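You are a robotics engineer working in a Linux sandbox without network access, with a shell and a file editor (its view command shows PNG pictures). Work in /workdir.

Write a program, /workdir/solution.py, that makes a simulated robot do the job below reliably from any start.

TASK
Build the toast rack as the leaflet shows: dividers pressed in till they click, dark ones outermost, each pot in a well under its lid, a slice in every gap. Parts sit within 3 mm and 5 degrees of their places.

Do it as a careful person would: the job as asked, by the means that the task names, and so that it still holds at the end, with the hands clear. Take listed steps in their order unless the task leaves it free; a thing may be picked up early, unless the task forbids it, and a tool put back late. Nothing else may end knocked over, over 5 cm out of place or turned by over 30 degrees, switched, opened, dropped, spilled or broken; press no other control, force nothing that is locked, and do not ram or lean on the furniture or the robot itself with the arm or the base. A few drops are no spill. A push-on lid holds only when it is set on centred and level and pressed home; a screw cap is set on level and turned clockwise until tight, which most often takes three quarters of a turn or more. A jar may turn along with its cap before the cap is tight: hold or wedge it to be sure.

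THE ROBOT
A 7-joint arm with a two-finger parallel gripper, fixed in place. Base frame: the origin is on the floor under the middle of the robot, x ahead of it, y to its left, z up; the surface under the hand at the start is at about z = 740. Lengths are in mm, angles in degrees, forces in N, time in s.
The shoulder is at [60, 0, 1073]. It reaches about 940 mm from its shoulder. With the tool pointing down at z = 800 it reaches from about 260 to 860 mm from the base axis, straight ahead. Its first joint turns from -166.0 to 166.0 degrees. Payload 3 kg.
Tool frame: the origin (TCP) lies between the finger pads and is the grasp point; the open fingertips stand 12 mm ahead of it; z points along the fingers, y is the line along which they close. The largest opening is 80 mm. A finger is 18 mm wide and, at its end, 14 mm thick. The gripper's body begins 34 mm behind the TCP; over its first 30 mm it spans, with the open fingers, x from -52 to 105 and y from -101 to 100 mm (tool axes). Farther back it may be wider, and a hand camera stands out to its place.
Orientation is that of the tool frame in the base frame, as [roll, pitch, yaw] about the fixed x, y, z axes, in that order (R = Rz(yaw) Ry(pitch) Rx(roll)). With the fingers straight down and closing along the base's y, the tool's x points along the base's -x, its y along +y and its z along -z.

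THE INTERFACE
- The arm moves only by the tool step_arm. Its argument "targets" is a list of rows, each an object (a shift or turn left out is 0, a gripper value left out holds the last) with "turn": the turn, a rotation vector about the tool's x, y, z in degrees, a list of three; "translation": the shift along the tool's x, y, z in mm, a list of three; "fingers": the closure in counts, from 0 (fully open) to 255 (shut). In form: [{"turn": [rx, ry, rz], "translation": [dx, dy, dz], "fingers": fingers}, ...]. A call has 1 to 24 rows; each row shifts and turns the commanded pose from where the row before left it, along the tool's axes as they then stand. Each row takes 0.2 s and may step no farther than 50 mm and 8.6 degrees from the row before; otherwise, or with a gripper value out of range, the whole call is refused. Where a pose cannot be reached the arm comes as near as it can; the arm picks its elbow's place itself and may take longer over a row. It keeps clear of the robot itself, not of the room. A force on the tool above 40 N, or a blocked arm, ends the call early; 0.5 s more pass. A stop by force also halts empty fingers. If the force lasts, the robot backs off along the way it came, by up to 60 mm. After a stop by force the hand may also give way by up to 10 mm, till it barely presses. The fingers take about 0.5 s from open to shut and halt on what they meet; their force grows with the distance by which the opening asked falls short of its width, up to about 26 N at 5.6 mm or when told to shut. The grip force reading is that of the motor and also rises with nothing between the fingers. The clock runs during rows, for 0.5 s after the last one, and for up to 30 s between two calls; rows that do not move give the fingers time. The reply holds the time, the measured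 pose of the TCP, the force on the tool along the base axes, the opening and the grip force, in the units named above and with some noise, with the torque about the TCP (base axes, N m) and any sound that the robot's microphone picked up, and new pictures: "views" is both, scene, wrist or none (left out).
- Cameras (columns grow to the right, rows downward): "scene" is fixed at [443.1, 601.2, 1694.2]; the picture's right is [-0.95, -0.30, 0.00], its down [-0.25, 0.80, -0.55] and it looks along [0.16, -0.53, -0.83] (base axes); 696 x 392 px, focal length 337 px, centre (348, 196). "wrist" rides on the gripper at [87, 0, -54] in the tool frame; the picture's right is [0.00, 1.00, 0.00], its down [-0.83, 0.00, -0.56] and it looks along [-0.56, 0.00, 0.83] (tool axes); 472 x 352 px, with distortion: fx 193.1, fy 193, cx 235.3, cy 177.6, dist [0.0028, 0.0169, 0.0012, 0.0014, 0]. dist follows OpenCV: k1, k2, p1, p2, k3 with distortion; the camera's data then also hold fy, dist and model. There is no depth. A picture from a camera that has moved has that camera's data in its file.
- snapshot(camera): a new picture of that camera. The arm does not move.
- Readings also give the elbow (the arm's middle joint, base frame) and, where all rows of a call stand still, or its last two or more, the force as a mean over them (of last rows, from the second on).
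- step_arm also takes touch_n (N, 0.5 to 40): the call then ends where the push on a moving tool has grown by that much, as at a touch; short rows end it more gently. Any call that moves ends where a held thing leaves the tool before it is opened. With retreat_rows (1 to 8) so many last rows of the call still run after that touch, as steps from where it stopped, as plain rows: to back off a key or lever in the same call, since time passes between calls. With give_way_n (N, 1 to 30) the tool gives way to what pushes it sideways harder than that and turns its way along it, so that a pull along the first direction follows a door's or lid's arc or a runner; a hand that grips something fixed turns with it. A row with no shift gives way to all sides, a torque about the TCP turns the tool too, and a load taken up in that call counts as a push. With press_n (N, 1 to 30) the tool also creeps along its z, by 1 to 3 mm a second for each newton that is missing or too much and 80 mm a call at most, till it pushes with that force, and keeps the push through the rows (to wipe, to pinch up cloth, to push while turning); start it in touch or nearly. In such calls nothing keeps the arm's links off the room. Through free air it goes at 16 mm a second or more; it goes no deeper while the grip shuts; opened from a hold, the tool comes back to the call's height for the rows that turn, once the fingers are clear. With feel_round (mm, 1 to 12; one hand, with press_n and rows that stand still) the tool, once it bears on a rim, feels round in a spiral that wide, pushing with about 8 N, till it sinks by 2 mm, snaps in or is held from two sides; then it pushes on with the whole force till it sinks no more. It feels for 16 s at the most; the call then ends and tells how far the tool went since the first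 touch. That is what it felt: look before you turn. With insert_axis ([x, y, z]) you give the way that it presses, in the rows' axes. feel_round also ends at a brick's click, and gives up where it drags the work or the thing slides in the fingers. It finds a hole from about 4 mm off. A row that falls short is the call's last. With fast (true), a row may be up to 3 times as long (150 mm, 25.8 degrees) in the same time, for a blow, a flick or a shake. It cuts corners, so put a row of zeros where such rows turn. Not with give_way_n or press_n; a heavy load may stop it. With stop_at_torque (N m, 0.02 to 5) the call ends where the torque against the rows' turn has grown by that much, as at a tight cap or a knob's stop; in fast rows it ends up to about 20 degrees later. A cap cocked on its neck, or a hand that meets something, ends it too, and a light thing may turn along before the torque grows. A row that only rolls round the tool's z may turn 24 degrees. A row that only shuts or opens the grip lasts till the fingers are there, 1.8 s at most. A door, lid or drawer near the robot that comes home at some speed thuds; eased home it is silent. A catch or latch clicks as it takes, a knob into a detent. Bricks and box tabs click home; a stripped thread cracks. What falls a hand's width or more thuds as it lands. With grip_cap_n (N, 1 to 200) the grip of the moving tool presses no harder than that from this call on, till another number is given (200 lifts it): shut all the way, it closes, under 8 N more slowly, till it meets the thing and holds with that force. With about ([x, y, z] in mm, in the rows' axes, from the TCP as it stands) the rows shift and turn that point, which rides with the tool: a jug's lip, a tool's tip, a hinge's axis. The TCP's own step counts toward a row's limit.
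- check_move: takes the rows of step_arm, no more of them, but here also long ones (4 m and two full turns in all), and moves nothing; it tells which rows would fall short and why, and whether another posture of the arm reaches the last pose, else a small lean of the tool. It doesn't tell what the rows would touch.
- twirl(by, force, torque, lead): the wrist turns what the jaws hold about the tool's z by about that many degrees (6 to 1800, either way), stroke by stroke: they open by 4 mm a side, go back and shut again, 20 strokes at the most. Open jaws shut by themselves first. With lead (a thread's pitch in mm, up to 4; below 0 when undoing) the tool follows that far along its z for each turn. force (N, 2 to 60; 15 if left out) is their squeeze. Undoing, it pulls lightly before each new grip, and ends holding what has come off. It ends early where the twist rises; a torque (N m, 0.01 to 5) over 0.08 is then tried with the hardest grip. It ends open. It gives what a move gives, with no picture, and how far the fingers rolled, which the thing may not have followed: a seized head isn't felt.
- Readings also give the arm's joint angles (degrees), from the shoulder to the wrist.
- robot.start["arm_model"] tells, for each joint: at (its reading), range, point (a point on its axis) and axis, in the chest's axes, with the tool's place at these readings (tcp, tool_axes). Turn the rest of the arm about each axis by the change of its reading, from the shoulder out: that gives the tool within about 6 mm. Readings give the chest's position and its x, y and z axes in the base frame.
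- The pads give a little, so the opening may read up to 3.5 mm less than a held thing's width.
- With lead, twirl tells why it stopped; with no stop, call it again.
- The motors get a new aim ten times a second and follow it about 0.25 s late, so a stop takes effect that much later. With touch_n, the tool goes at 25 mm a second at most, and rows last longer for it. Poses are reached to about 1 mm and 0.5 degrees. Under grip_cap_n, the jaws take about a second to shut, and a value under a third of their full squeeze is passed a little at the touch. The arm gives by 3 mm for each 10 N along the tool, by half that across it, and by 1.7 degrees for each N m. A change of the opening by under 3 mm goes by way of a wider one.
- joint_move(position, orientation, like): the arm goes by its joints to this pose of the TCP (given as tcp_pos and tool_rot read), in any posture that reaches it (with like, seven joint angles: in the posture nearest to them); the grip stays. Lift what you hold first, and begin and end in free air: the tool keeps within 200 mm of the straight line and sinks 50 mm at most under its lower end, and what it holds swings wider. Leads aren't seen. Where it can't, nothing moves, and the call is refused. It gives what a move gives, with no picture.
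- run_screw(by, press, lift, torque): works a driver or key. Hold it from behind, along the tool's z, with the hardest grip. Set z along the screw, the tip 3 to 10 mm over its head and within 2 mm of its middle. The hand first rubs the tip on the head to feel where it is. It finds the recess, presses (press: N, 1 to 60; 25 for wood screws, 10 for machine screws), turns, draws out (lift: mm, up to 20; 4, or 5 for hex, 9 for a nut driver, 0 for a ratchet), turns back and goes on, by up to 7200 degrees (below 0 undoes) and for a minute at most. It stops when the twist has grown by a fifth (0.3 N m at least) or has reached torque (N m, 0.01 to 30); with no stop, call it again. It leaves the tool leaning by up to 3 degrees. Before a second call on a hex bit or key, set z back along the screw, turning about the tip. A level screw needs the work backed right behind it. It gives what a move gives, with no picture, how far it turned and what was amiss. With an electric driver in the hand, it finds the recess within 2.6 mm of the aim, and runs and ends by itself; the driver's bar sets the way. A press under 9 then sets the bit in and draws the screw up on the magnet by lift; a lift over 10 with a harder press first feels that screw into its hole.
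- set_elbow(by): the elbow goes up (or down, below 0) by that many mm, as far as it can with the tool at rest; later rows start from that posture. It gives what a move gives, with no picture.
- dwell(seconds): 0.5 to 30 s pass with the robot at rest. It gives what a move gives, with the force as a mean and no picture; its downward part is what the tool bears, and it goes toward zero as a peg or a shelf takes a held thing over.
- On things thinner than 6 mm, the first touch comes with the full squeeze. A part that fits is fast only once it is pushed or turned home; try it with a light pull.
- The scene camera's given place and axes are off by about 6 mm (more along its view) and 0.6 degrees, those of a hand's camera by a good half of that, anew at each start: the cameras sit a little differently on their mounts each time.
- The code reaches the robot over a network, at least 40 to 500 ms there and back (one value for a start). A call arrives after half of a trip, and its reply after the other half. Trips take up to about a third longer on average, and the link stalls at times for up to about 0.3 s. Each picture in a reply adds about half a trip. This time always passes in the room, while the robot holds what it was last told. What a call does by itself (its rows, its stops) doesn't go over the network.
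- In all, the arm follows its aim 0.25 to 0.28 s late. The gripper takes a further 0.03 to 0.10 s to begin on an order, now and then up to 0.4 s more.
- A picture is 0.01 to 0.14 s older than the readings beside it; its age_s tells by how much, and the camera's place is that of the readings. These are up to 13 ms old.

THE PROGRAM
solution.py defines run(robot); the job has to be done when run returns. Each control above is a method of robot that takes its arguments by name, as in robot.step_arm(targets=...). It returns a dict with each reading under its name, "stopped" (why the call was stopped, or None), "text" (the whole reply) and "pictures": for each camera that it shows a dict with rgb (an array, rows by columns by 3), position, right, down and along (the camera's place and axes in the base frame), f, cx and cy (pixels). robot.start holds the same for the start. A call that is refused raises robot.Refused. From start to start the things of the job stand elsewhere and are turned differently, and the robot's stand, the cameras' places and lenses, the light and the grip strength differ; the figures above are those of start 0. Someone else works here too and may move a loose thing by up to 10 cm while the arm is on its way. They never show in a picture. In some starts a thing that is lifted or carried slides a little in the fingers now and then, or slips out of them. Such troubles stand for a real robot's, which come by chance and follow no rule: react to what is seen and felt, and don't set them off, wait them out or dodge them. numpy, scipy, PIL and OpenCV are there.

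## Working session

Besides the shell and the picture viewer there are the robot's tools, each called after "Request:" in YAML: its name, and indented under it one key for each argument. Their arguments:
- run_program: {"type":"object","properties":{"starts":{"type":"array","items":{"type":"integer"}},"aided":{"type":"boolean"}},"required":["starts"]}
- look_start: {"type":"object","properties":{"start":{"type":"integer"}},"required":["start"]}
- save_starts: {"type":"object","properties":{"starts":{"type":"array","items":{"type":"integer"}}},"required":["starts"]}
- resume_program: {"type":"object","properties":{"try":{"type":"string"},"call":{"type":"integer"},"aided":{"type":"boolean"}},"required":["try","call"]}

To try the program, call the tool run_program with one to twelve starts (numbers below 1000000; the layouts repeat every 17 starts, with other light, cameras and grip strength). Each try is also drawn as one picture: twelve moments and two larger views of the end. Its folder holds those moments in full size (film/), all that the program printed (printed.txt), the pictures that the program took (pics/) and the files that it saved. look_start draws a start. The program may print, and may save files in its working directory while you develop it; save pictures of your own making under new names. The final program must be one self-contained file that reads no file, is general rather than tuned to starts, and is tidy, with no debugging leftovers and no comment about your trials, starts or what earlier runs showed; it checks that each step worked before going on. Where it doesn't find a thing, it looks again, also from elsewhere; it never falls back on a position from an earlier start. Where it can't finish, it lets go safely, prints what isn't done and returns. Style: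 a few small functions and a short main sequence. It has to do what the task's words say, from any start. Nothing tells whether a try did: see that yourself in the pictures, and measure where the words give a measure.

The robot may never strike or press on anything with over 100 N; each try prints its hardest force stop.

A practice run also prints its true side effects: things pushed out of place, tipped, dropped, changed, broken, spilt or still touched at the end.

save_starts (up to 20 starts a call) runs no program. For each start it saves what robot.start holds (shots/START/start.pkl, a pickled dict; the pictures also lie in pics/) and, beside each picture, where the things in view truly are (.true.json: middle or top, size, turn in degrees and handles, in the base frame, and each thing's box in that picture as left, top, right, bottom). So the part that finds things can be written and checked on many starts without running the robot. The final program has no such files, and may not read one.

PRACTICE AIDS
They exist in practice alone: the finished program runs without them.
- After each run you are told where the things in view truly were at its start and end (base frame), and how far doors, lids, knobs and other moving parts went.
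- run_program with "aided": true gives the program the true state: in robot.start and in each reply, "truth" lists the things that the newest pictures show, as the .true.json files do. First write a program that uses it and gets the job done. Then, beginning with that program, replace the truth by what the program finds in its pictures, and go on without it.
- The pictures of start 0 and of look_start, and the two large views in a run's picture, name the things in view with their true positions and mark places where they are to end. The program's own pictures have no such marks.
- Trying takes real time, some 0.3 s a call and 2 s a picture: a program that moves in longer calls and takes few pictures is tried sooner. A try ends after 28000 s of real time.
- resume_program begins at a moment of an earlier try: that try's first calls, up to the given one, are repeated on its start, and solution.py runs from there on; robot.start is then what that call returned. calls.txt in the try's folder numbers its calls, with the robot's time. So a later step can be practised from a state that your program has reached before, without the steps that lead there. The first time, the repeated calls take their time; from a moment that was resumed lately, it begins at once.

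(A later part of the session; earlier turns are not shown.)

View /workdir/pics/m0.png

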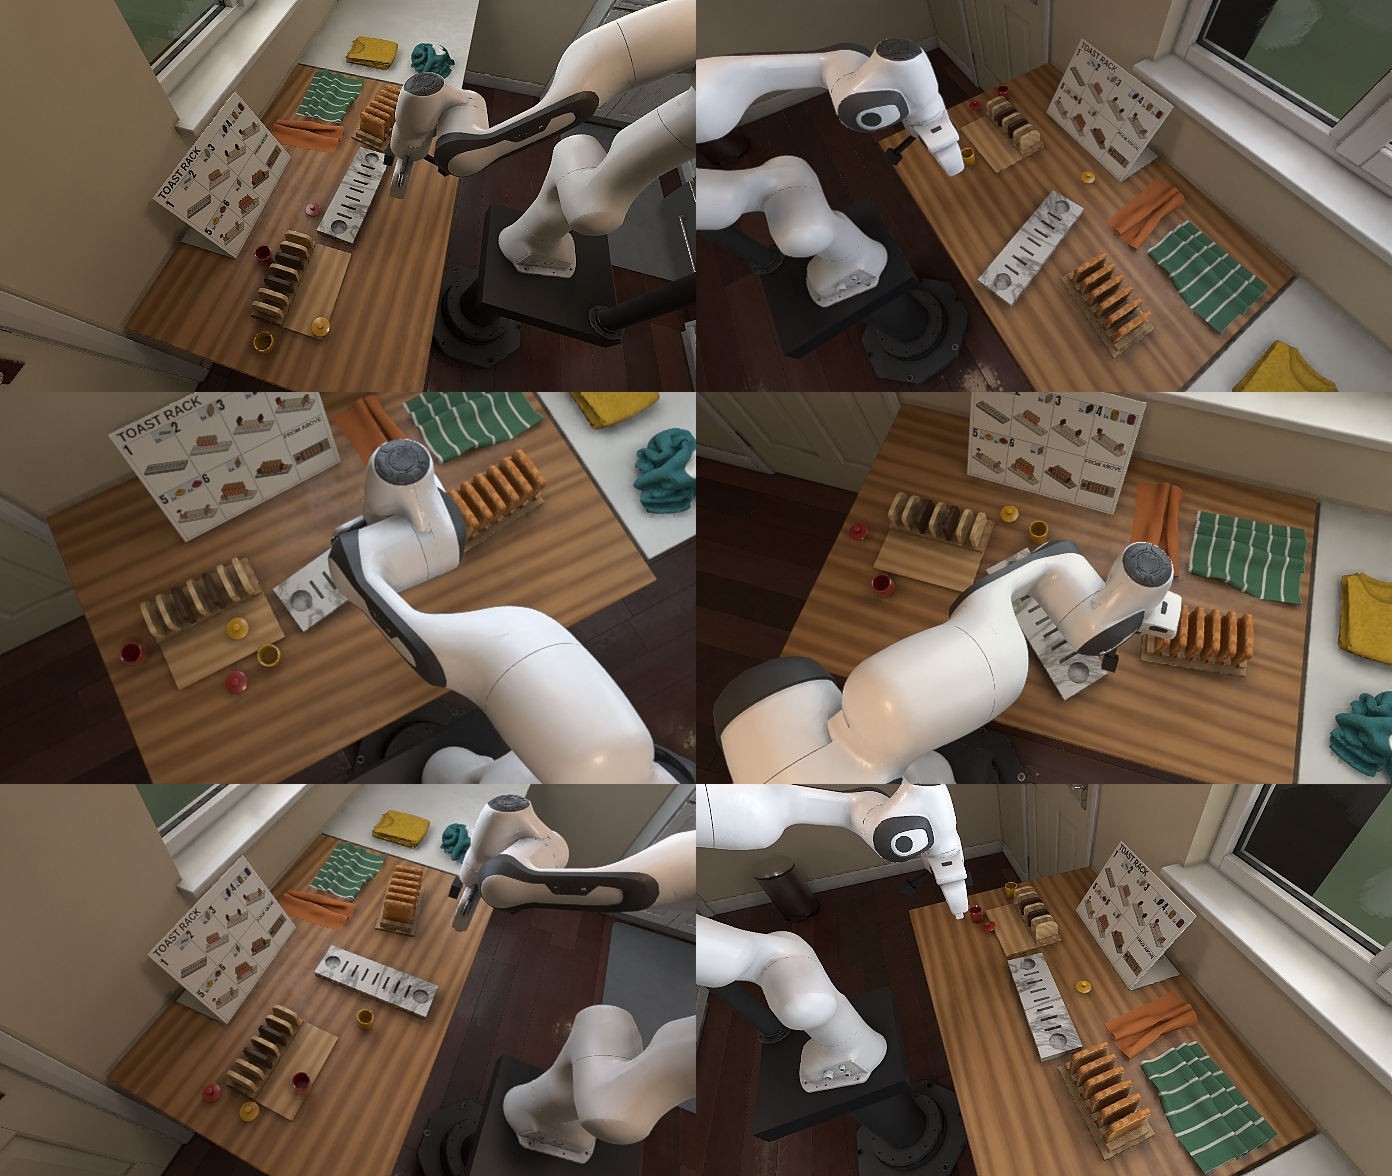

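View /workdir/pics/m1.png

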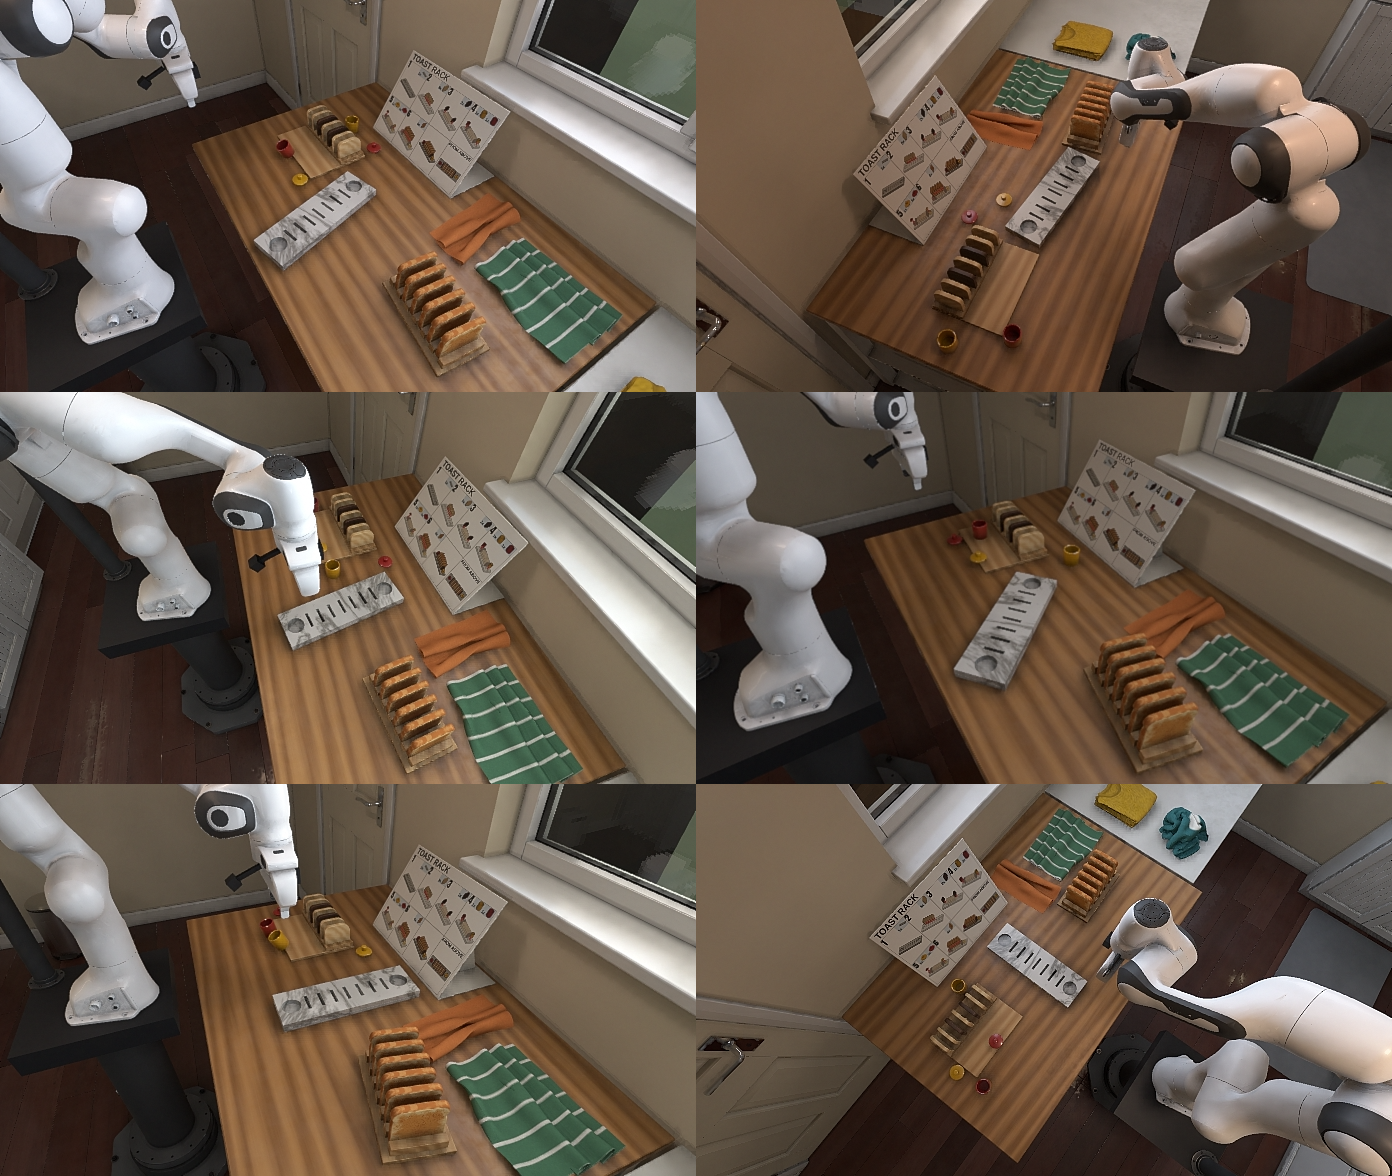

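View /workdir/pics/m2.png

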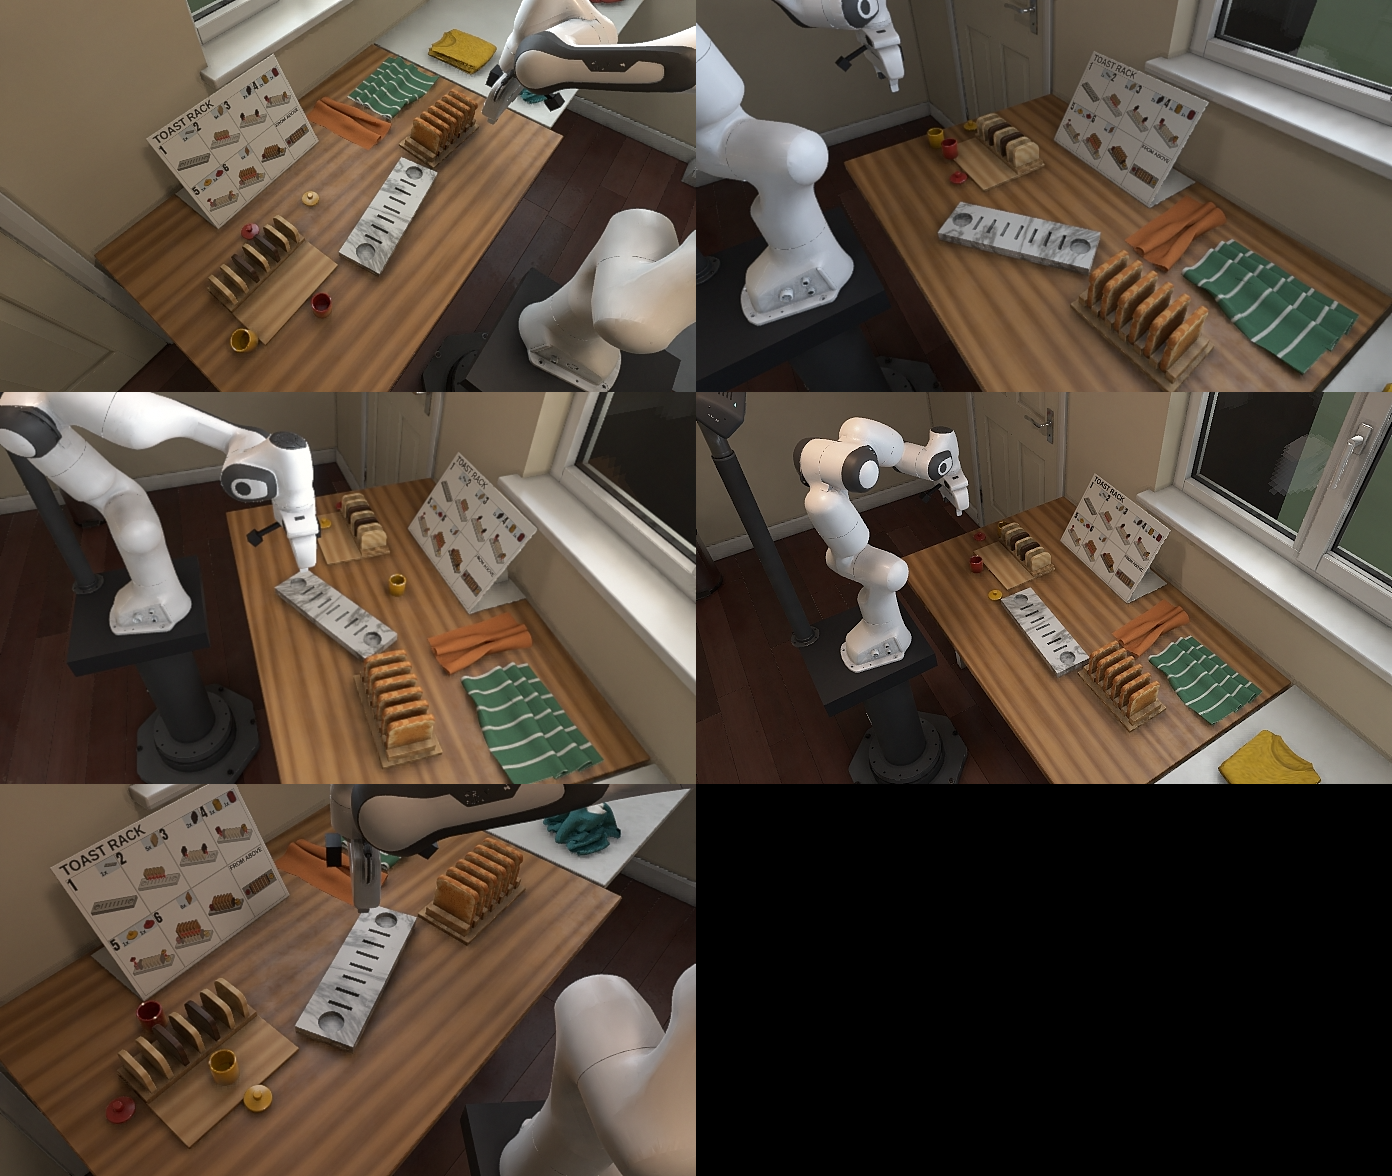

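```bash
cd /workdir; mkdir -p dev; cat > dev/tools.py <<'E'
import json,pickle,glob,os,numpy as np,cv2
from PIL import Image
def start(s): return pickle.load(open(f'/workdir/shots/{s}/start.pkl','rb'))
def truth(s):
    seen={}
    for c in ['scene','wrist']:
        for t in json.load(open(f'/workdir/shots/{s}/pics/000_{c}.true.json'))['things']:
            seen[(t['name'],tuple(t['centre']))]=t
    return list(seen.values())
def load(p):
    d=json.load(open(p[:-4]+'.json')); d={k:(np.array(v,float) if isinstance(v,list) else v) for k,v in d.items()}
    d['rgb']=np.array(Image.open(p).convert('RGB')); return d
def ray(c,u,v):
    x,y=(u-c['cx'])/c['f'],(v-c['cy'])/c.get('fy',c['f'])
    if 'dist' in c:
        K=np.array([[c['f'],0,c['cx']],[0,c['fy'],c['cy']],[0,0,1]])
        x,y=cv2.undistortPoints(np.array([[[u,v]]],float),K,np.array(c['dist'],float)).ravel()
    return c['along']+x*c['right']+y*c['down']
def hit(c,u,v,z):
    r=ray(c,u,v); return c['position']+r*(z-c['position'][2])/r[2]
def montage(ims,out,cols=3,scale=1):
    ims=[np.array(Image.open(i).convert('RGB')) if isinstance(i,str) else i for i in ims]
    ims=[cv2.resize(i,None,fx=scale,fy=scale,interpolation=cv2.INTER_CUBIC if scale>=1 else cv2.INTER_AREA) for i in ims]
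    h=max(i.shape[0] for i in ims); w=max(i.shape[1] for i in ims)
    M=np.zeros((h*((len(ims)+cols-1)//cols),w*cols,3),np.uint8)
    for k,i in enumerate(ims): M[h*(k//cols):h*(k//cols)+i.shape[0],w*(k%cols):w*(k%cols)+i.shape[1]]=i if i.ndim==3 else i[...,None]
    Image.fromarray(M).save(out)
E
cd dev; python3 -c "
from tools import *
c=start(0)['pictures']['scene']
print(hit(c,236,257,740),hit(c,291,152,740))
for p in [(126,331),(297,65),(430,391),(463,190)]: print(hit(c,*p,740))
c=start(2)['pictures']['scene']
print(hit(c,187,149,740),hit(c,340,79,740))
c=start(3)['pictures']['scene']
print(hit(c,968-696,474-392,740),hit(c,1113-696,514-392,740))
"; python3 -c "import cv2,scipy,numpy;print(cv2.__version__,scipy.__version__,numpy.__version__)"; python3 -c "import matplotlib" 
```

```text
[889.22971238 312.40454954 740.        ] [ 892.10895766 -124.08430351  740.        ]
[1070.14967032  591.81862237  740.        ]
[1068.09332772 -614.88032228  740.        ]
[267.96472393 486.75175187 740.        ]
[ 262.19399605 -142.11752682  740.        ]
[826.9966634  288.08176147 740.        ] [ 825.69760333 -116.86710803  740.        ]
[846.25018111 173.79362955 740.        ] [ 833.82863144 -245.92006785  740.        ]
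4.12.0 1.16.1 2.3.5Traceback (most recent call last):
  File "<string>", line 1, in <module>
    import matplotlib
ModuleNotFoundError: No module named 'matplotlib'
```

```bash
cd /workdir; cat > dev/base0.py <<'E'
import numpy as np, pickle
from scipy.spatial.transform import Rotation as Rot
def down(yaw, lean=0.0):
    """tool x along -[cos yaw, sin yaw]; lean about tool y"""
    return (Rot.from_euler('xyz',[180,0,180+yaw],degrees=True)*Rot.from_euler('y',lean,degrees=True))
class Arm:
    def __init__(s,robot):
        s.r=robot; s.last=robot.start
        s.p=np.array(robot.start['tcp_pos']); s.R=Rot.from_euler('xyz',robot.start['tool_rot'],degrees=True)
    def rows(s,p,R,step=45,turn=8):
        p=np.array(p,float); rv=(s.R.inv()*R).as_rotvec(degrees=True)
        n=max(1,int(np.ceil(max(np.linalg.norm(p-s.p)/step,np.linalg.norm(rv)/turn))))
        out=[];d=(p-s.p)/n;C=s.R
        for i in range(n):
            out.append({'translation':C.inv().apply(d).tolist(),'turn':(rv/n).tolist()})
            C=C*Rot.from_rotvec(rv/n,degrees=True)
        s.p,s.R=p,R
        return out
    def go(s,p,R=None,step=45,turn=8,fingers=None,hold=0,**kw):
        rows=s.rows(p,R if R is not None else s.R,step,turn)+[{} for _ in range(hold)]
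        if fingers is not None: rows[0]['fingers']=fingers
        for i in range(0,len(rows),24):
            k=dict(kw)
            if i+24<len(rows): k.pop('views',None)
            s.last=s.r.step_arm(targets=rows[i:i+24],**k)
        o=s.last
        print('cmd',s.p.round(1),s.R.as_euler('xyz',degrees=True).round(1),'|',o['text'].split('elbow')[0].replace('\n','; '),'|',o['stopped'], o['text'].split('chest axes')[-1].split('\n')[1:])
        return o
    def sync(s):
        s.p=np.array(s.last['tcp_pos']); s.R=Rot.from_euler('xyz',s.last['tool_rot'],degrees=True)
    def look(s,target,dist,R,**kw):
        cam=np.array(target)-dist*R.apply([-0.5635,0,0.8261])
        return s.go(cam-R.apply([87,0,-54]),R,hold=2,views='wrist',**kw)
E
cat dev/base0.py - > solution.py <<'E'
def run(robot):
    a=Arm(robot)
    print([m for m in dir(robot) if not m.startswith('_')])
    a.look([960,90,850],300,down(0,-25))
    a.look([960,200,880],200,down(0,-25))
    a.look([960,0,880],200,down(0,-25))
    a.go([600,0,1050],down(0))
    a.look([606,-27,766],260,down(0,34.3))
    a.look([606,-27,766],180,down(0,34.3))
    a.go([700,200,1050],down(0,34.3))
    a.look([690,356,800],260,down(0,34.3))
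    a.look([715,356,800],180,down(0,20))
    a.go([715,356,900],down(0),hold=2,views='wrist')
    a.go([715,356,850],down(0),hold=2,views='wrist')
    a.go([715,356,950],down(0))
    a.go([715,200,900],down(90),hold=2,views='wrist')
    a.go([715,200,860],down(90,-20),hold=2,views='wrist')
    a.go([600,100,1050],down(0))
    a.look([600,-370,830],260,down(0,34.3))
    a.go([600,-370,920],down(-14),hold=2,views='wrist')
    a.go([640,-230,920],down(-104),hold=2,views='both')
    print(a.last['text']); print(a.last['truth'])
E
```

```text
(no output)
```

Request:
run_program:
  starts: [0]
  aided: true

```text
start 0: the program ran to its end; ended at 39 s after 18 calls; force stops 0; side effects: none; picture: runs/002_start0/film.png
truly, at the start (base frame, mm): marble base middle [606.0, -27.0, 753.0], turned -95.0 degrees; jam pot middle [799.0, 283.0, 764.0], turned -14.0 degrees; jam pot lid middle [724.0, 80.0, 754.0], turned -84.0 degrees; honey pot middle [693.0, 502.0, 764.0], turned -178.0 degrees; honey pot lid middle [571.0, 420.0, 764.0], turned -107.0 degrees; toast slice middle [625.0, -288.0, 804.0], turned -14.0 degrees; toast slice middle [616.0, -322.0, 804.0], turned -14.0 degrees; toast slice middle [607.0, -357.0, 804.0], turned -14.0 degrees; toast slice middle [598.0, -392.0, 804.0], turned -14.0 degrees; toast slice middle [589.0, -427.0, 804.0], turned -14.0 degrees; toast slice middle [580.0, -462.0, 804.0], turned -14.0 degrees; end divider middle [715.0, 356.0, 789.0], turned -90.0 degrees; rack divider middle [715.0, 428.0, 789.0], turned -90.0 degrees; rack divider middle [715.0, 392.0, 789.0], turned -90.0 degrees; rack divider middle [715.0, 320.0, 789.0], turned -90.0 degrees; rack divider middle [715.0, 248.0, 789.0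], turned -90.0 degrees
truly, at the end (base frame, mm): marble base middle [606.0, -27.0, 753.0], turned -95.0 degrees; jam pot middle [799.0, 283.0, 764.0], turned -14.0 degrees; jam pot lid middle [724.0, 80.0, 754.0], turned -84.0 degrees; honey pot middle [693.0, 502.0, 764.0], turned -178.0 degrees; honey pot lid middle [571.0, 420.0, 764.0], turned -107.0 degrees; toast slice middle [625.0, -288.0, 804.0], turned -14.0 degrees; toast slice middle [616.0, -322.0, 804.0], turned -14.0 degrees; toast slice middle [607.0, -357.0, 804.0], turned -14.0 degrees; toast slice middle [598.0, -392.0, 804.0], turned -14.0 degrees; toast slice middle [589.0, -427.0, 804.0], turned -14.0 degrees; toast slice middle [580.0, -462.0, 804.0], turned -14.0 degrees; end divider middle [715.0, 356.0, 789.0], turned -90.0 degrees; rack divider middle [715.0, 428.0, 789.0], turned -90.0 degrees; rack divider middle [715.0, 392.0, 789.0], turned -90.0 degrees; rack divider middle [715.0, 320.0, 789.0], turned -90.0 degrees; rack divider middle [715.0, 248.0, 789.0], turned -90.0 degrees
.1, 113.7, 4.2, 46.0, 71.5]
elbow: [193.9, -79.0, 1360.4]
joints allow a turn about the tool's z of: [50.0, -320.0]
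chest position: [-0.2, 0.1, 1073.0]
chest axes: [[1.0, 0.0, 0.0], [0.0, 1.0, 0.0], [0.0, 0.0, 1.0]]
[{'name': 'marble base', 'centre': [606.0, -27.0, 753.0], 'size': [374.0, 120.0, 26.0], 'yaw': -95.0, 'tilt': 0, 'foot_top_z': [740.0, 766.0]}, {'name': 'jam pot', 'centre': [799.0, 283.0, 764.0], 'size': [48.0, 48.0, 48.0], 'yaw': -14.0, 'tilt': 0, 'foot_top_z': [740.0, 788.0]}, {'name': 'jam pot lid', 'centre': [724.0, 80.0, 754.0], 'size': [50.0, 50.0, 28.0], 'yaw': -84.0, 'tilt': 0, 'foot_top_z': [740.0, 768.0]}, {'name': 'honey pot', 'centre': [693.0, 502.0, 764.0], 'size': [48.0, 48.0, 48.0], 'yaw': -178.0, 'tilt': 0, 'foot_top_z': [740.0, 788.0]}, {'name': 'honey pot lid', 'centre': [571.0, 420.0, 764.0], 'size': [50.0, 50.0, 28.0], 'yaw': -107.0, 'tilt': 0, 'foot_top_z': [750.0, 778.0]}, {'name': 'toast slice', 'centre': [625.0, -288.0, 804.0], 'size': [105.0, 105.0, 16.0], 'yaw': -14.0, 'tilt': 90, 'foot_top_z': [752.0, 857.0]}, {'name': 'toast slice', 'centre': [616.0, -322.0, 804.0], 'size': [105.0, 105.0, 16.0], 'yaw': -14.0, 'tilt': 90, 'foot_top_z': [752.0, 857.0]}, {'name': 'toast slice', 'centre': [607.0, -357.0, 804.0], 'size': [105.0, 105.0, 16.0], 'yaw': -14.0, 'tilt': 90, 'foot_top_z': [752.0, 857.0]}, {'name': 'toast slice', 'centre': [598.0, -392.0, 804.0], 'size': [105.0, 105.0, 16.0], 'yaw': -14.0, 'tilt': 90, 'foot_top_z': [752.0, 857.0]}, {'name': 'toast slice', 'centre': [589.0, -427.0, 804.0], 'size': [105.0, 105.0, 16.0], 'yaw': -14.0, 'tilt': 90, 'foot_top_z': [752.0, 857.0]}, {'name': 'toast slice', 'centre': [580.0, -462.0, 804.0], 'size': [105.0, 105.0, 16.0], 'yaw': -14.0, 'tilt': 90, 'foot_top_z': [752.0, 857.0]}, {'name': 'end divider', 'centre': [715.0, 356.0, 789.0], 'size': [12.0, 84.0, 74.0], 'yaw': -90.0, 'tilt': 0, 'foot_top_z': [752.0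, 826.0]}, {'name': 'rack divider', 'centre': [715.0, 428.0, 789.0], 'size': [12.0, 84.0, 74.0], 'yaw': -90.0, 'tilt': 0, 'foot_top_z': [752.0, 826.0]}, {'name': 'rack divider', 'centre': [715.0, 392.0, 789.0], 'size': [12.0, 84.0, 74.0], 'yaw': -90.0, 'tilt': 0, 'foot_top_z': [752.0, 826.0]}, {'name': 'rack divider', 'centre': [715.0, 320.0, 789.0], 'size': [12.0, 84.0, 74.0], 'yaw': -90.0, 'tilt': 0, 'foot_top_z': [752.0, 826.0]}, {'name': 'rack divider', 'centre': [715.0, 248.0, 789.0], 'size': [12.0, 84.0, 74.0], 'yaw': -90.0, 'tilt': 0, 'foot_top_z': [752.0, 826.0]}]
```

```bash
cd /workdir; ls runs/002_start0 runs/002_start0/*/; head -19 runs/002_start0/printed.txt | cut -c1-420; cd dev; python3 -c "
from tools import *
f=sorted(glob.glob('../runs/002_start0/pics/*wrist.png'))
montage(f[1:4],'../pics/a.png',2,2)
montage(f[4:10],'../pics/b.png',2,1.7)
montage(f[10:],'../pics/c.png',2,1.7)
"
```

```text
runs/002_start0:
calls.txt
film
film.png
pics
printed.txt
solution.py

runs/002_start0/film/:
00_0s.png
01_7s.png
02_7s.png
03_12s.png
04_19s.png
05_19s.png
06_25s.png
07_25s.png
08_33s.png
09_39s.png
10_39s.png
11_39s.png

runs/002_start0/pics/:
000_scene.json
000_scene.png
000_wrist.json
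000_wrist.png
001_wrist.json
001_wrist.png
002_wrist.json
002_wrist.png
003_wrist.json
003_wrist.png
006_wrist.json
006_wrist.png
007_wrist.json
007_wrist.png
010_wrist.json
010_wrist.png
011_wrist.json
011_wrist.png
012_wrist.json
012_wrist.png
014_wrist.json
014_wrist.png
016_wrist.json
016_wrist.png
018_wrist.json
018_wrist.png
020_wrist.json
020_wrist.png
022_wrist.json
022_wrist.png
023_scene.json
023_scene.png
023_wrist.json
023_wrist.png
['Refused', 'start']
cmd [803.7  90.  991. ] [180.  25. 180.] | clock: 2.7; tcp_pos: [806.7, 90.4, 989.6]; tool_rot: [-180.0, 25.0, 179.9]; wrist_force: [0.7, -0.1, 0.3]; mean force: [0.7, 0.0, 0.09]; wrist_torque: [0.03, -0.01, -0.02]; gripper_width: 80.1; grasp_force: 0.0; joint angles: [7.6, 29.9, -0.6, 97.0, -5.7, 28.3, 11.7];  | None []
cmd [889.7 200.  969.9] [180.  25. 180.] | clock: 4.6; tcp_pos: [891.9, 201.5, 967.8]; tool_rot: [-180.0, 25.0, 179.9]; wrist_force: [-0.7, -0.3, 0.3]; mean force: [0.79, 0.63, 0.14]; wrist_torque: [-0.01, -0.04, -0.01]; gripper_width: 80.1; grasp_force: 0.1; joint angles: [15.3, 54.2, -1.6, 58.3, -7.1, 43.5, 18.9];  | None []
cmd [889.7  -0.  969.9] [180.  25. 180.] | clock: 6.7; tcp_pos: [890.2, -0.1, 970.8]; tool_rot: [179.9, 25.0, 179.9]; wrist_force: [-0.1, 0.0, -0.2]; mean force: [0.19, -0.65, 0.12]; wrist_torque: [0.01, -0.06, -0.01]; gripper_width: 80.1; grasp_force: 0.2; joint angles: [-1.4, 46.5, 2.0, 71.9, -2.1, 36.7, 1.2];  | None []
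cmd [ 600.    0. 1050.] [180.   0. 180.] | clock: 8.9; tcp_pos: [601.2, -1.0, 1050.1]; tool_rot: [-179.9, 0.0, 180.0]; wrist_force: [0.1, 0.2, 0.4]; wrist_torque: [0.0, -0.02, 0.01]; gripper_width: 80.1; grasp_force: 0.1; joint angles: [-2.6, 0.1, 2.5, 121.6, -0.1, 58.2, -0.1];  | None []
cmd [647.4 -27.  932.4] [180.  -34.3 180. ] | clock: 10.9; tcp_pos: [647.5, -26.3, 932.3]; tool_rot: [180.0, -34.2, -179.9]; wrist_force: [-0.2, -0.2, 0.0]; mean force: [-0.08, 0.01, 0.05]; wrist_torque: [0.0, -0.03, 0.02]; gripper_width: 80.1; grasp_force: 0.0; joint angles: [-3.0, 37.5, 1.2, 82.6, -1.9, 94.1, -1.5];  | None []
cmd [647.4 -27.  852.4] [180.  -34.3 180. ] | clock: 12.4; tcp_pos: [646.1, -26.4, 851.7]; tool_rot: [180.0, -34.3, -179.9]; wrist_force: [0.6, 0.1, -0.6]; mean force: [0.09, -0.1, -0.59]; wrist_torque: [0.01, -0.01, 0.0]; gripper_width: 80.1; grasp_force: 0.1; joint angles: [-3.0, 43.6, 1.1, 84.6, -1.9, 86.1, -1.3];  | None []
cmd [ 700.  200. 1050.] [180.  -34.3 180. ] | clock: 14.6; tcp_pos: [693.4, 176.1, 1031.8]; tool_rot: [-179.9, -34.3, -179.9]; wrist_force: [-0.1, 0.0, -0.1]; wrist_torque: [0.01, 0.03, 0.02]; gripper_width: 80.1; grasp_force: 0.1; joint angles: [10.9, 62.6, 6.8, 24.2, 3.3, 126.5, 16.9];  | None []
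cmd [731.4 356.  966.4] [180.  -34.3 180. ] | clock: 15.4; tcp_pos: [693.3, 181.5, 1027.7]; tool_rot: [180.0, -34.3, -179.9]; wrist_force: [0.5, 0.1, -1.0]; wrist_torque: [0.01, -0.03, -0.02]; gripper_width: 80.1; grasp_force: 0.1; joint angles: [11.0, 61.4, 7.1, 27.1, 3.4, 124.8, 17.3];  | None []
cmd [733.8 356.  893.9] [180. -20. 180.] | clock: 17.3; tcp_pos: [697.3, 181.4, 956.7]; tool_rot: [180.0, -20.3, -179.8]; wrist_force: [-0.6, 0.5, -0.1]; mean force: [0.65, 0.41, -0.76]; wrist_torque: [-0.01, -0.02, -0.02]; gripper_width: 80.1; grasp_force: 0.1; joint angles: [7.5, 40.0, 9.7, 74.7, -0.8, 85.3, 16.1];  | None []
cmd [715. 356. 900.] [180.   0. 180.] | clock: 18.9; tcp_pos: [677.2, 182.3, 961.7]; tool_rot: [179.9, 0.1, -180.0]; wrist_force: [-0.1, 0.6, -0.1]; mean force: [0.19, 0.2, -0.05]; wrist_torque: [0.03, 0.05, 0.02]; gripper_width: 80.1; grasp_force: 0.0; joint angles: [8.2, 23.0, 9.1, 104.1, -4.3, 53.1, 19.1];  | None []
cmd [715. 356. 850.] [180.   0. 180.] | clock: 20.4; tcp_pos: [677.5, 182.5, 910.8]; tool_rot: [179.9, 0.1, -180.0]; wrist_force: [0.3, -0.6, -0.3]; mean force: [0.29, 0.29, -0.46]; wrist_torque: [0.0, 0.01, 0.03]; gripper_width: 80.1; grasp_force: 0.0; joint angles: [8.6, 27.3, 8.5, 105.6, -5.2, 47.4, 19.7];  | None []
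cmd [715. 356. 950.] [180.   0. 180.] | clock: 21.7; tcp_pos: [676.9, 183.8, 1010.4]; tool_rot: [179.9, 0.1, -180.0]; wrist_force: [-0.5, -0.3, -0.3]; wrist_torque: [0.01, -0.02, 0.01]; gripper_width: 80.1; grasp_force: 0.0; joint angles: [8.3, 19.7, 9.2, 101.4, -3.5, 59.0, 18.8];  | None []
cmd [715. 200. 900.] [-180.    0.  -90.] | clock: 25.1; tcp_pos: [676.5, 27.5, 959.5]; tool_rot: [179.9, 0.1, -89.9]; wrist_force: [-0.2, 0.3, 0.3]; mean force: [0.22, -0.14, -0.06]; wrist_torque: [0.0, -0.01, -0.04]; gripper_width: 80.1; grasp_force: 0.0; joint angles: [-12.1, 19.5, 15.7, 110.3, -6.6, 51.2, -83.2];  | None []
cmd [715. 200. 860.] [-180.   20.  -90.] | clock: 26.8; tcp_pos: [676.1, 27.0, 920.4]; tool_rot: [179.9, 20.0, -90.3]; wrist_force: [-0.5, -0.7, -0.1]; mean force: [0.0, 0.0, 0.24]; wrist_torque: [-0.01, 0.02, 0.01]; gripper_width: 80.1; grasp_force: 0.1; joint angles: [-22.5, 24.5, 22.4, 111.6, 14.9, 47.2, -101.9];  | None []
cmd [ 600.  100. 1050.] [180.   0. 180.] | clock: 29.9; tcp_pos: [561.8, -73.1, 1110.3]; tool_rot: [-179.8, 0.2, 179.7]; wrist_force: [-0.4, -0.7, 0.2]; wrist_torque: [0.03, -0.03, -0.03]; gripper_width: 80.1; grasp_force: 0.1; joint angles: [-22.5, -8.9, 13.6, 122.6, 2.1, 65.9, -9.6];  | None []
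cmd [ 641.4 -370.   996.4] [180.  -34.3 180. ] | clock: 32.7; tcp_pos: [593.9, -444.9, 1068.0]; tool_rot: [180.0, -27.0, 179.9]; wrist_force: [0.0, -0.2, -0.4]; wrist_torque: [0.01, 0.01, 0.01]; gripper_width: 80.1; grasp_force: 0.1; joint angles: [-33.7, 58.3, -2.7, 26.9, -14.5, 116.5, -39.5];  | None []
cmd [ 600. -370.  920.] [180.   0. 166.] | clock: 35.1; tcp_pos: [563.0, -443.4, 989.0]; tool_rot: [178.4, 7.3, 165.7]; wrist_force: [-0.5, -0.7, -0.6]; mean force: [-0.02, 0.28, 0.08]; wrist_torque: [0.02, 0.01, 0.01]; gripper_width: 80.1; grasp_force: 0.1; joint angles: [-52.7, 23.1, 11.6, 101.3, 0.4, 50.3, -28.3];  | None []
cmd [ 640. -230.  920.] [180.   0.  76.] | clock: 38.5; tcp_pos: [602.3, -303.7, 993.8]; tool_rot: [172.9, -1.7, 75.9]; wrist_force: [0.5, -0.2, 0.2]; mean force: [0.03, 0.27, -0.17]; wrist_torque: [-0.02, 0.0, 0.04]; gripper_width: 80.1; grasp_force: 0.3; joint angles: [-31.9, 14.1, 2.1, 113.7, 4.2, 46.0, 71.5];  | None []
```

View /workdir/pics/a.png

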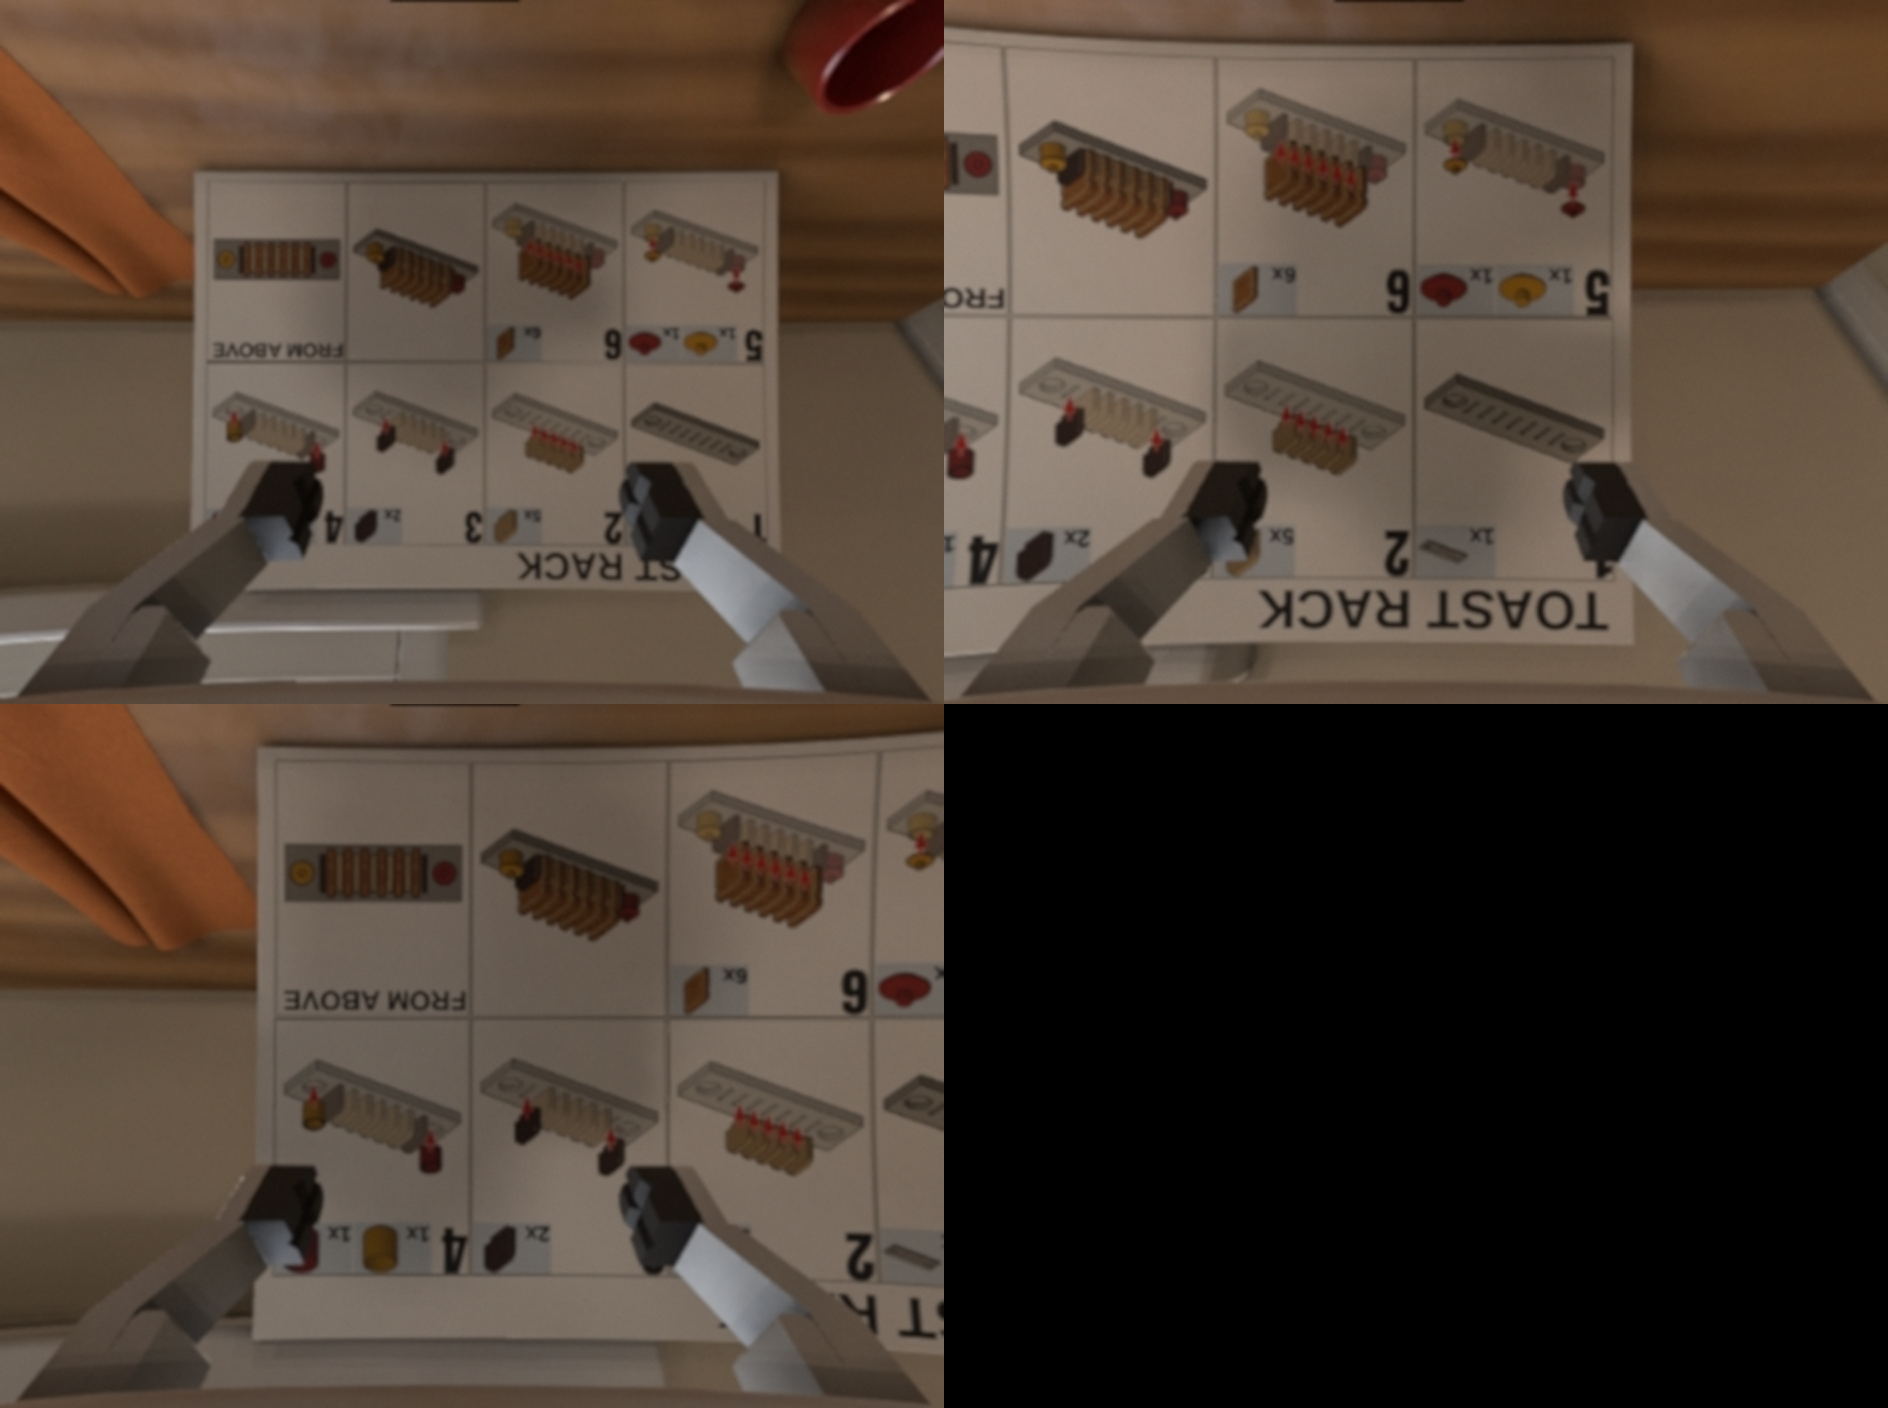

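```bash
cd /workdir/dev; python3 -c "
from tools import *
f=sorted(glob.glob('../runs/002_start0/pics/*wrist.png'))
montage([f[i] for i in (4,5,7,9,10,11,12,13,14)],'../pics/b.png',3,1.2)
"; tail -22 ../runs/002_start0/printed.txt | head -20| cut -c1-200; head -20 ../runs/002_start0/calls.txt | cut -c1-300
```

```text
cmd [715. 356. 850.] [180.   0. 180.] | clock: 20.4; tcp_pos: [677.5, 182.5, 910.8]; tool_rot: [179.9, 0.1, -180.0]; wrist_force: [0.3, -0.6, -0.3]; mean force: [0.29, 0.29, -0.46]; wrist_torque: [0.0
cmd [715. 356. 950.] [180.   0. 180.] | clock: 21.7; tcp_pos: [676.9, 183.8, 1010.4]; tool_rot: [179.9, 0.1, -180.0]; wrist_force: [-0.5, -0.3, -0.3]; wrist_torque: [0.01, -0.02, 0.01]; gripper_width:
cmd [715. 200. 900.] [-180.    0.  -90.] | clock: 25.1; tcp_pos: [676.5, 27.5, 959.5]; tool_rot: [179.9, 0.1, -89.9]; wrist_force: [-0.2, 0.3, 0.3]; mean force: [0.22, -0.14, -0.06]; wrist_torque: [0.
cmd [715. 200. 860.] [-180.   20.  -90.] | clock: 26.8; tcp_pos: [676.1, 27.0, 920.4]; tool_rot: [179.9, 20.0, -90.3]; wrist_force: [-0.5, -0.7, -0.1]; mean force: [0.0, 0.0, 0.24]; wrist_torque: [-0.
cmd [ 600.  100. 1050.] [180.   0. 180.] | clock: 29.9; tcp_pos: [561.8, -73.1, 1110.3]; tool_rot: [-179.8, 0.2, 179.7]; wrist_force: [-0.4, -0.7, 0.2]; wrist_torque: [0.03, -0.03, -0.03]; gripper_wid
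cmd [ 641.4 -370.   996.4] [180.  -34.3 180. ] | clock: 32.7; tcp_pos: [593.9, -444.9, 1068.0]; tool_rot: [180.0, -27.0, 179.9]; wrist_force: [0.0, -0.2, -0.4]; wrist_torque: [0.01, 0.01, 0.01]; gripp
cmd [ 600. -370.  920.] [180.   0. 166.] | clock: 35.1; tcp_pos: [563.0, -443.4, 989.0]; tool_rot: [178.4, 7.3, 165.7]; wrist_force: [-0.5, -0.7, -0.6]; mean force: [-0.02, 0.28, 0.08]; wrist_torque: 
cmd [ 640. -230.  920.] [180.   0.  76.] | clock: 38.5; tcp_pos: [602.3, -303.7, 993.8]; tool_rot: [172.9, -1.7, 75.9]; wrist_force: [0.5, -0.2, 0.2]; mean force: [0.03, 0.27, -0.17]; wrist_torque: [-
clock: 38.5
tcp_pos: [602.3, -303.7, 993.8]
tool_rot: [172.9, -1.7, 75.9]
wrist_force: [0.5, -0.2, 0.2]
mean force: [0.03, 0.27, -0.17]
wrist_torque: [-0.02, 0.0, 0.04]
gripper_width: 80.1
grasp_force: 0.3
joint angles: [-31.9, 14.1, 2.1, 113.7, 4.2, 46.0, 71.5]
elbow: [193.9, -79.0, 1360.4]
joints allow a turn about the tool's z of: [50.0, -320.0]
chest position: [-0.2, 0.1, 1073.0]
1 2.7 s step_arm
2 4.6 s step_arm
3 6.7 s step_arm
4 8.9 s step_arm
5 10.9 s step_arm
6 12.4 s step_arm
7 14.6 s step_arm
8 15.4 s step_arm
9 17.3 s step_arm
10 18.9 s step_arm
11 20.4 s step_arm
12 21.7 s step_arm
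13 25.1 s step_arm
14 26.8 s step_arm
15 29.9 s step_arm
16 32.7 s step_arm
17 35.1 s step_arm
18 38.5 s step_arm
```

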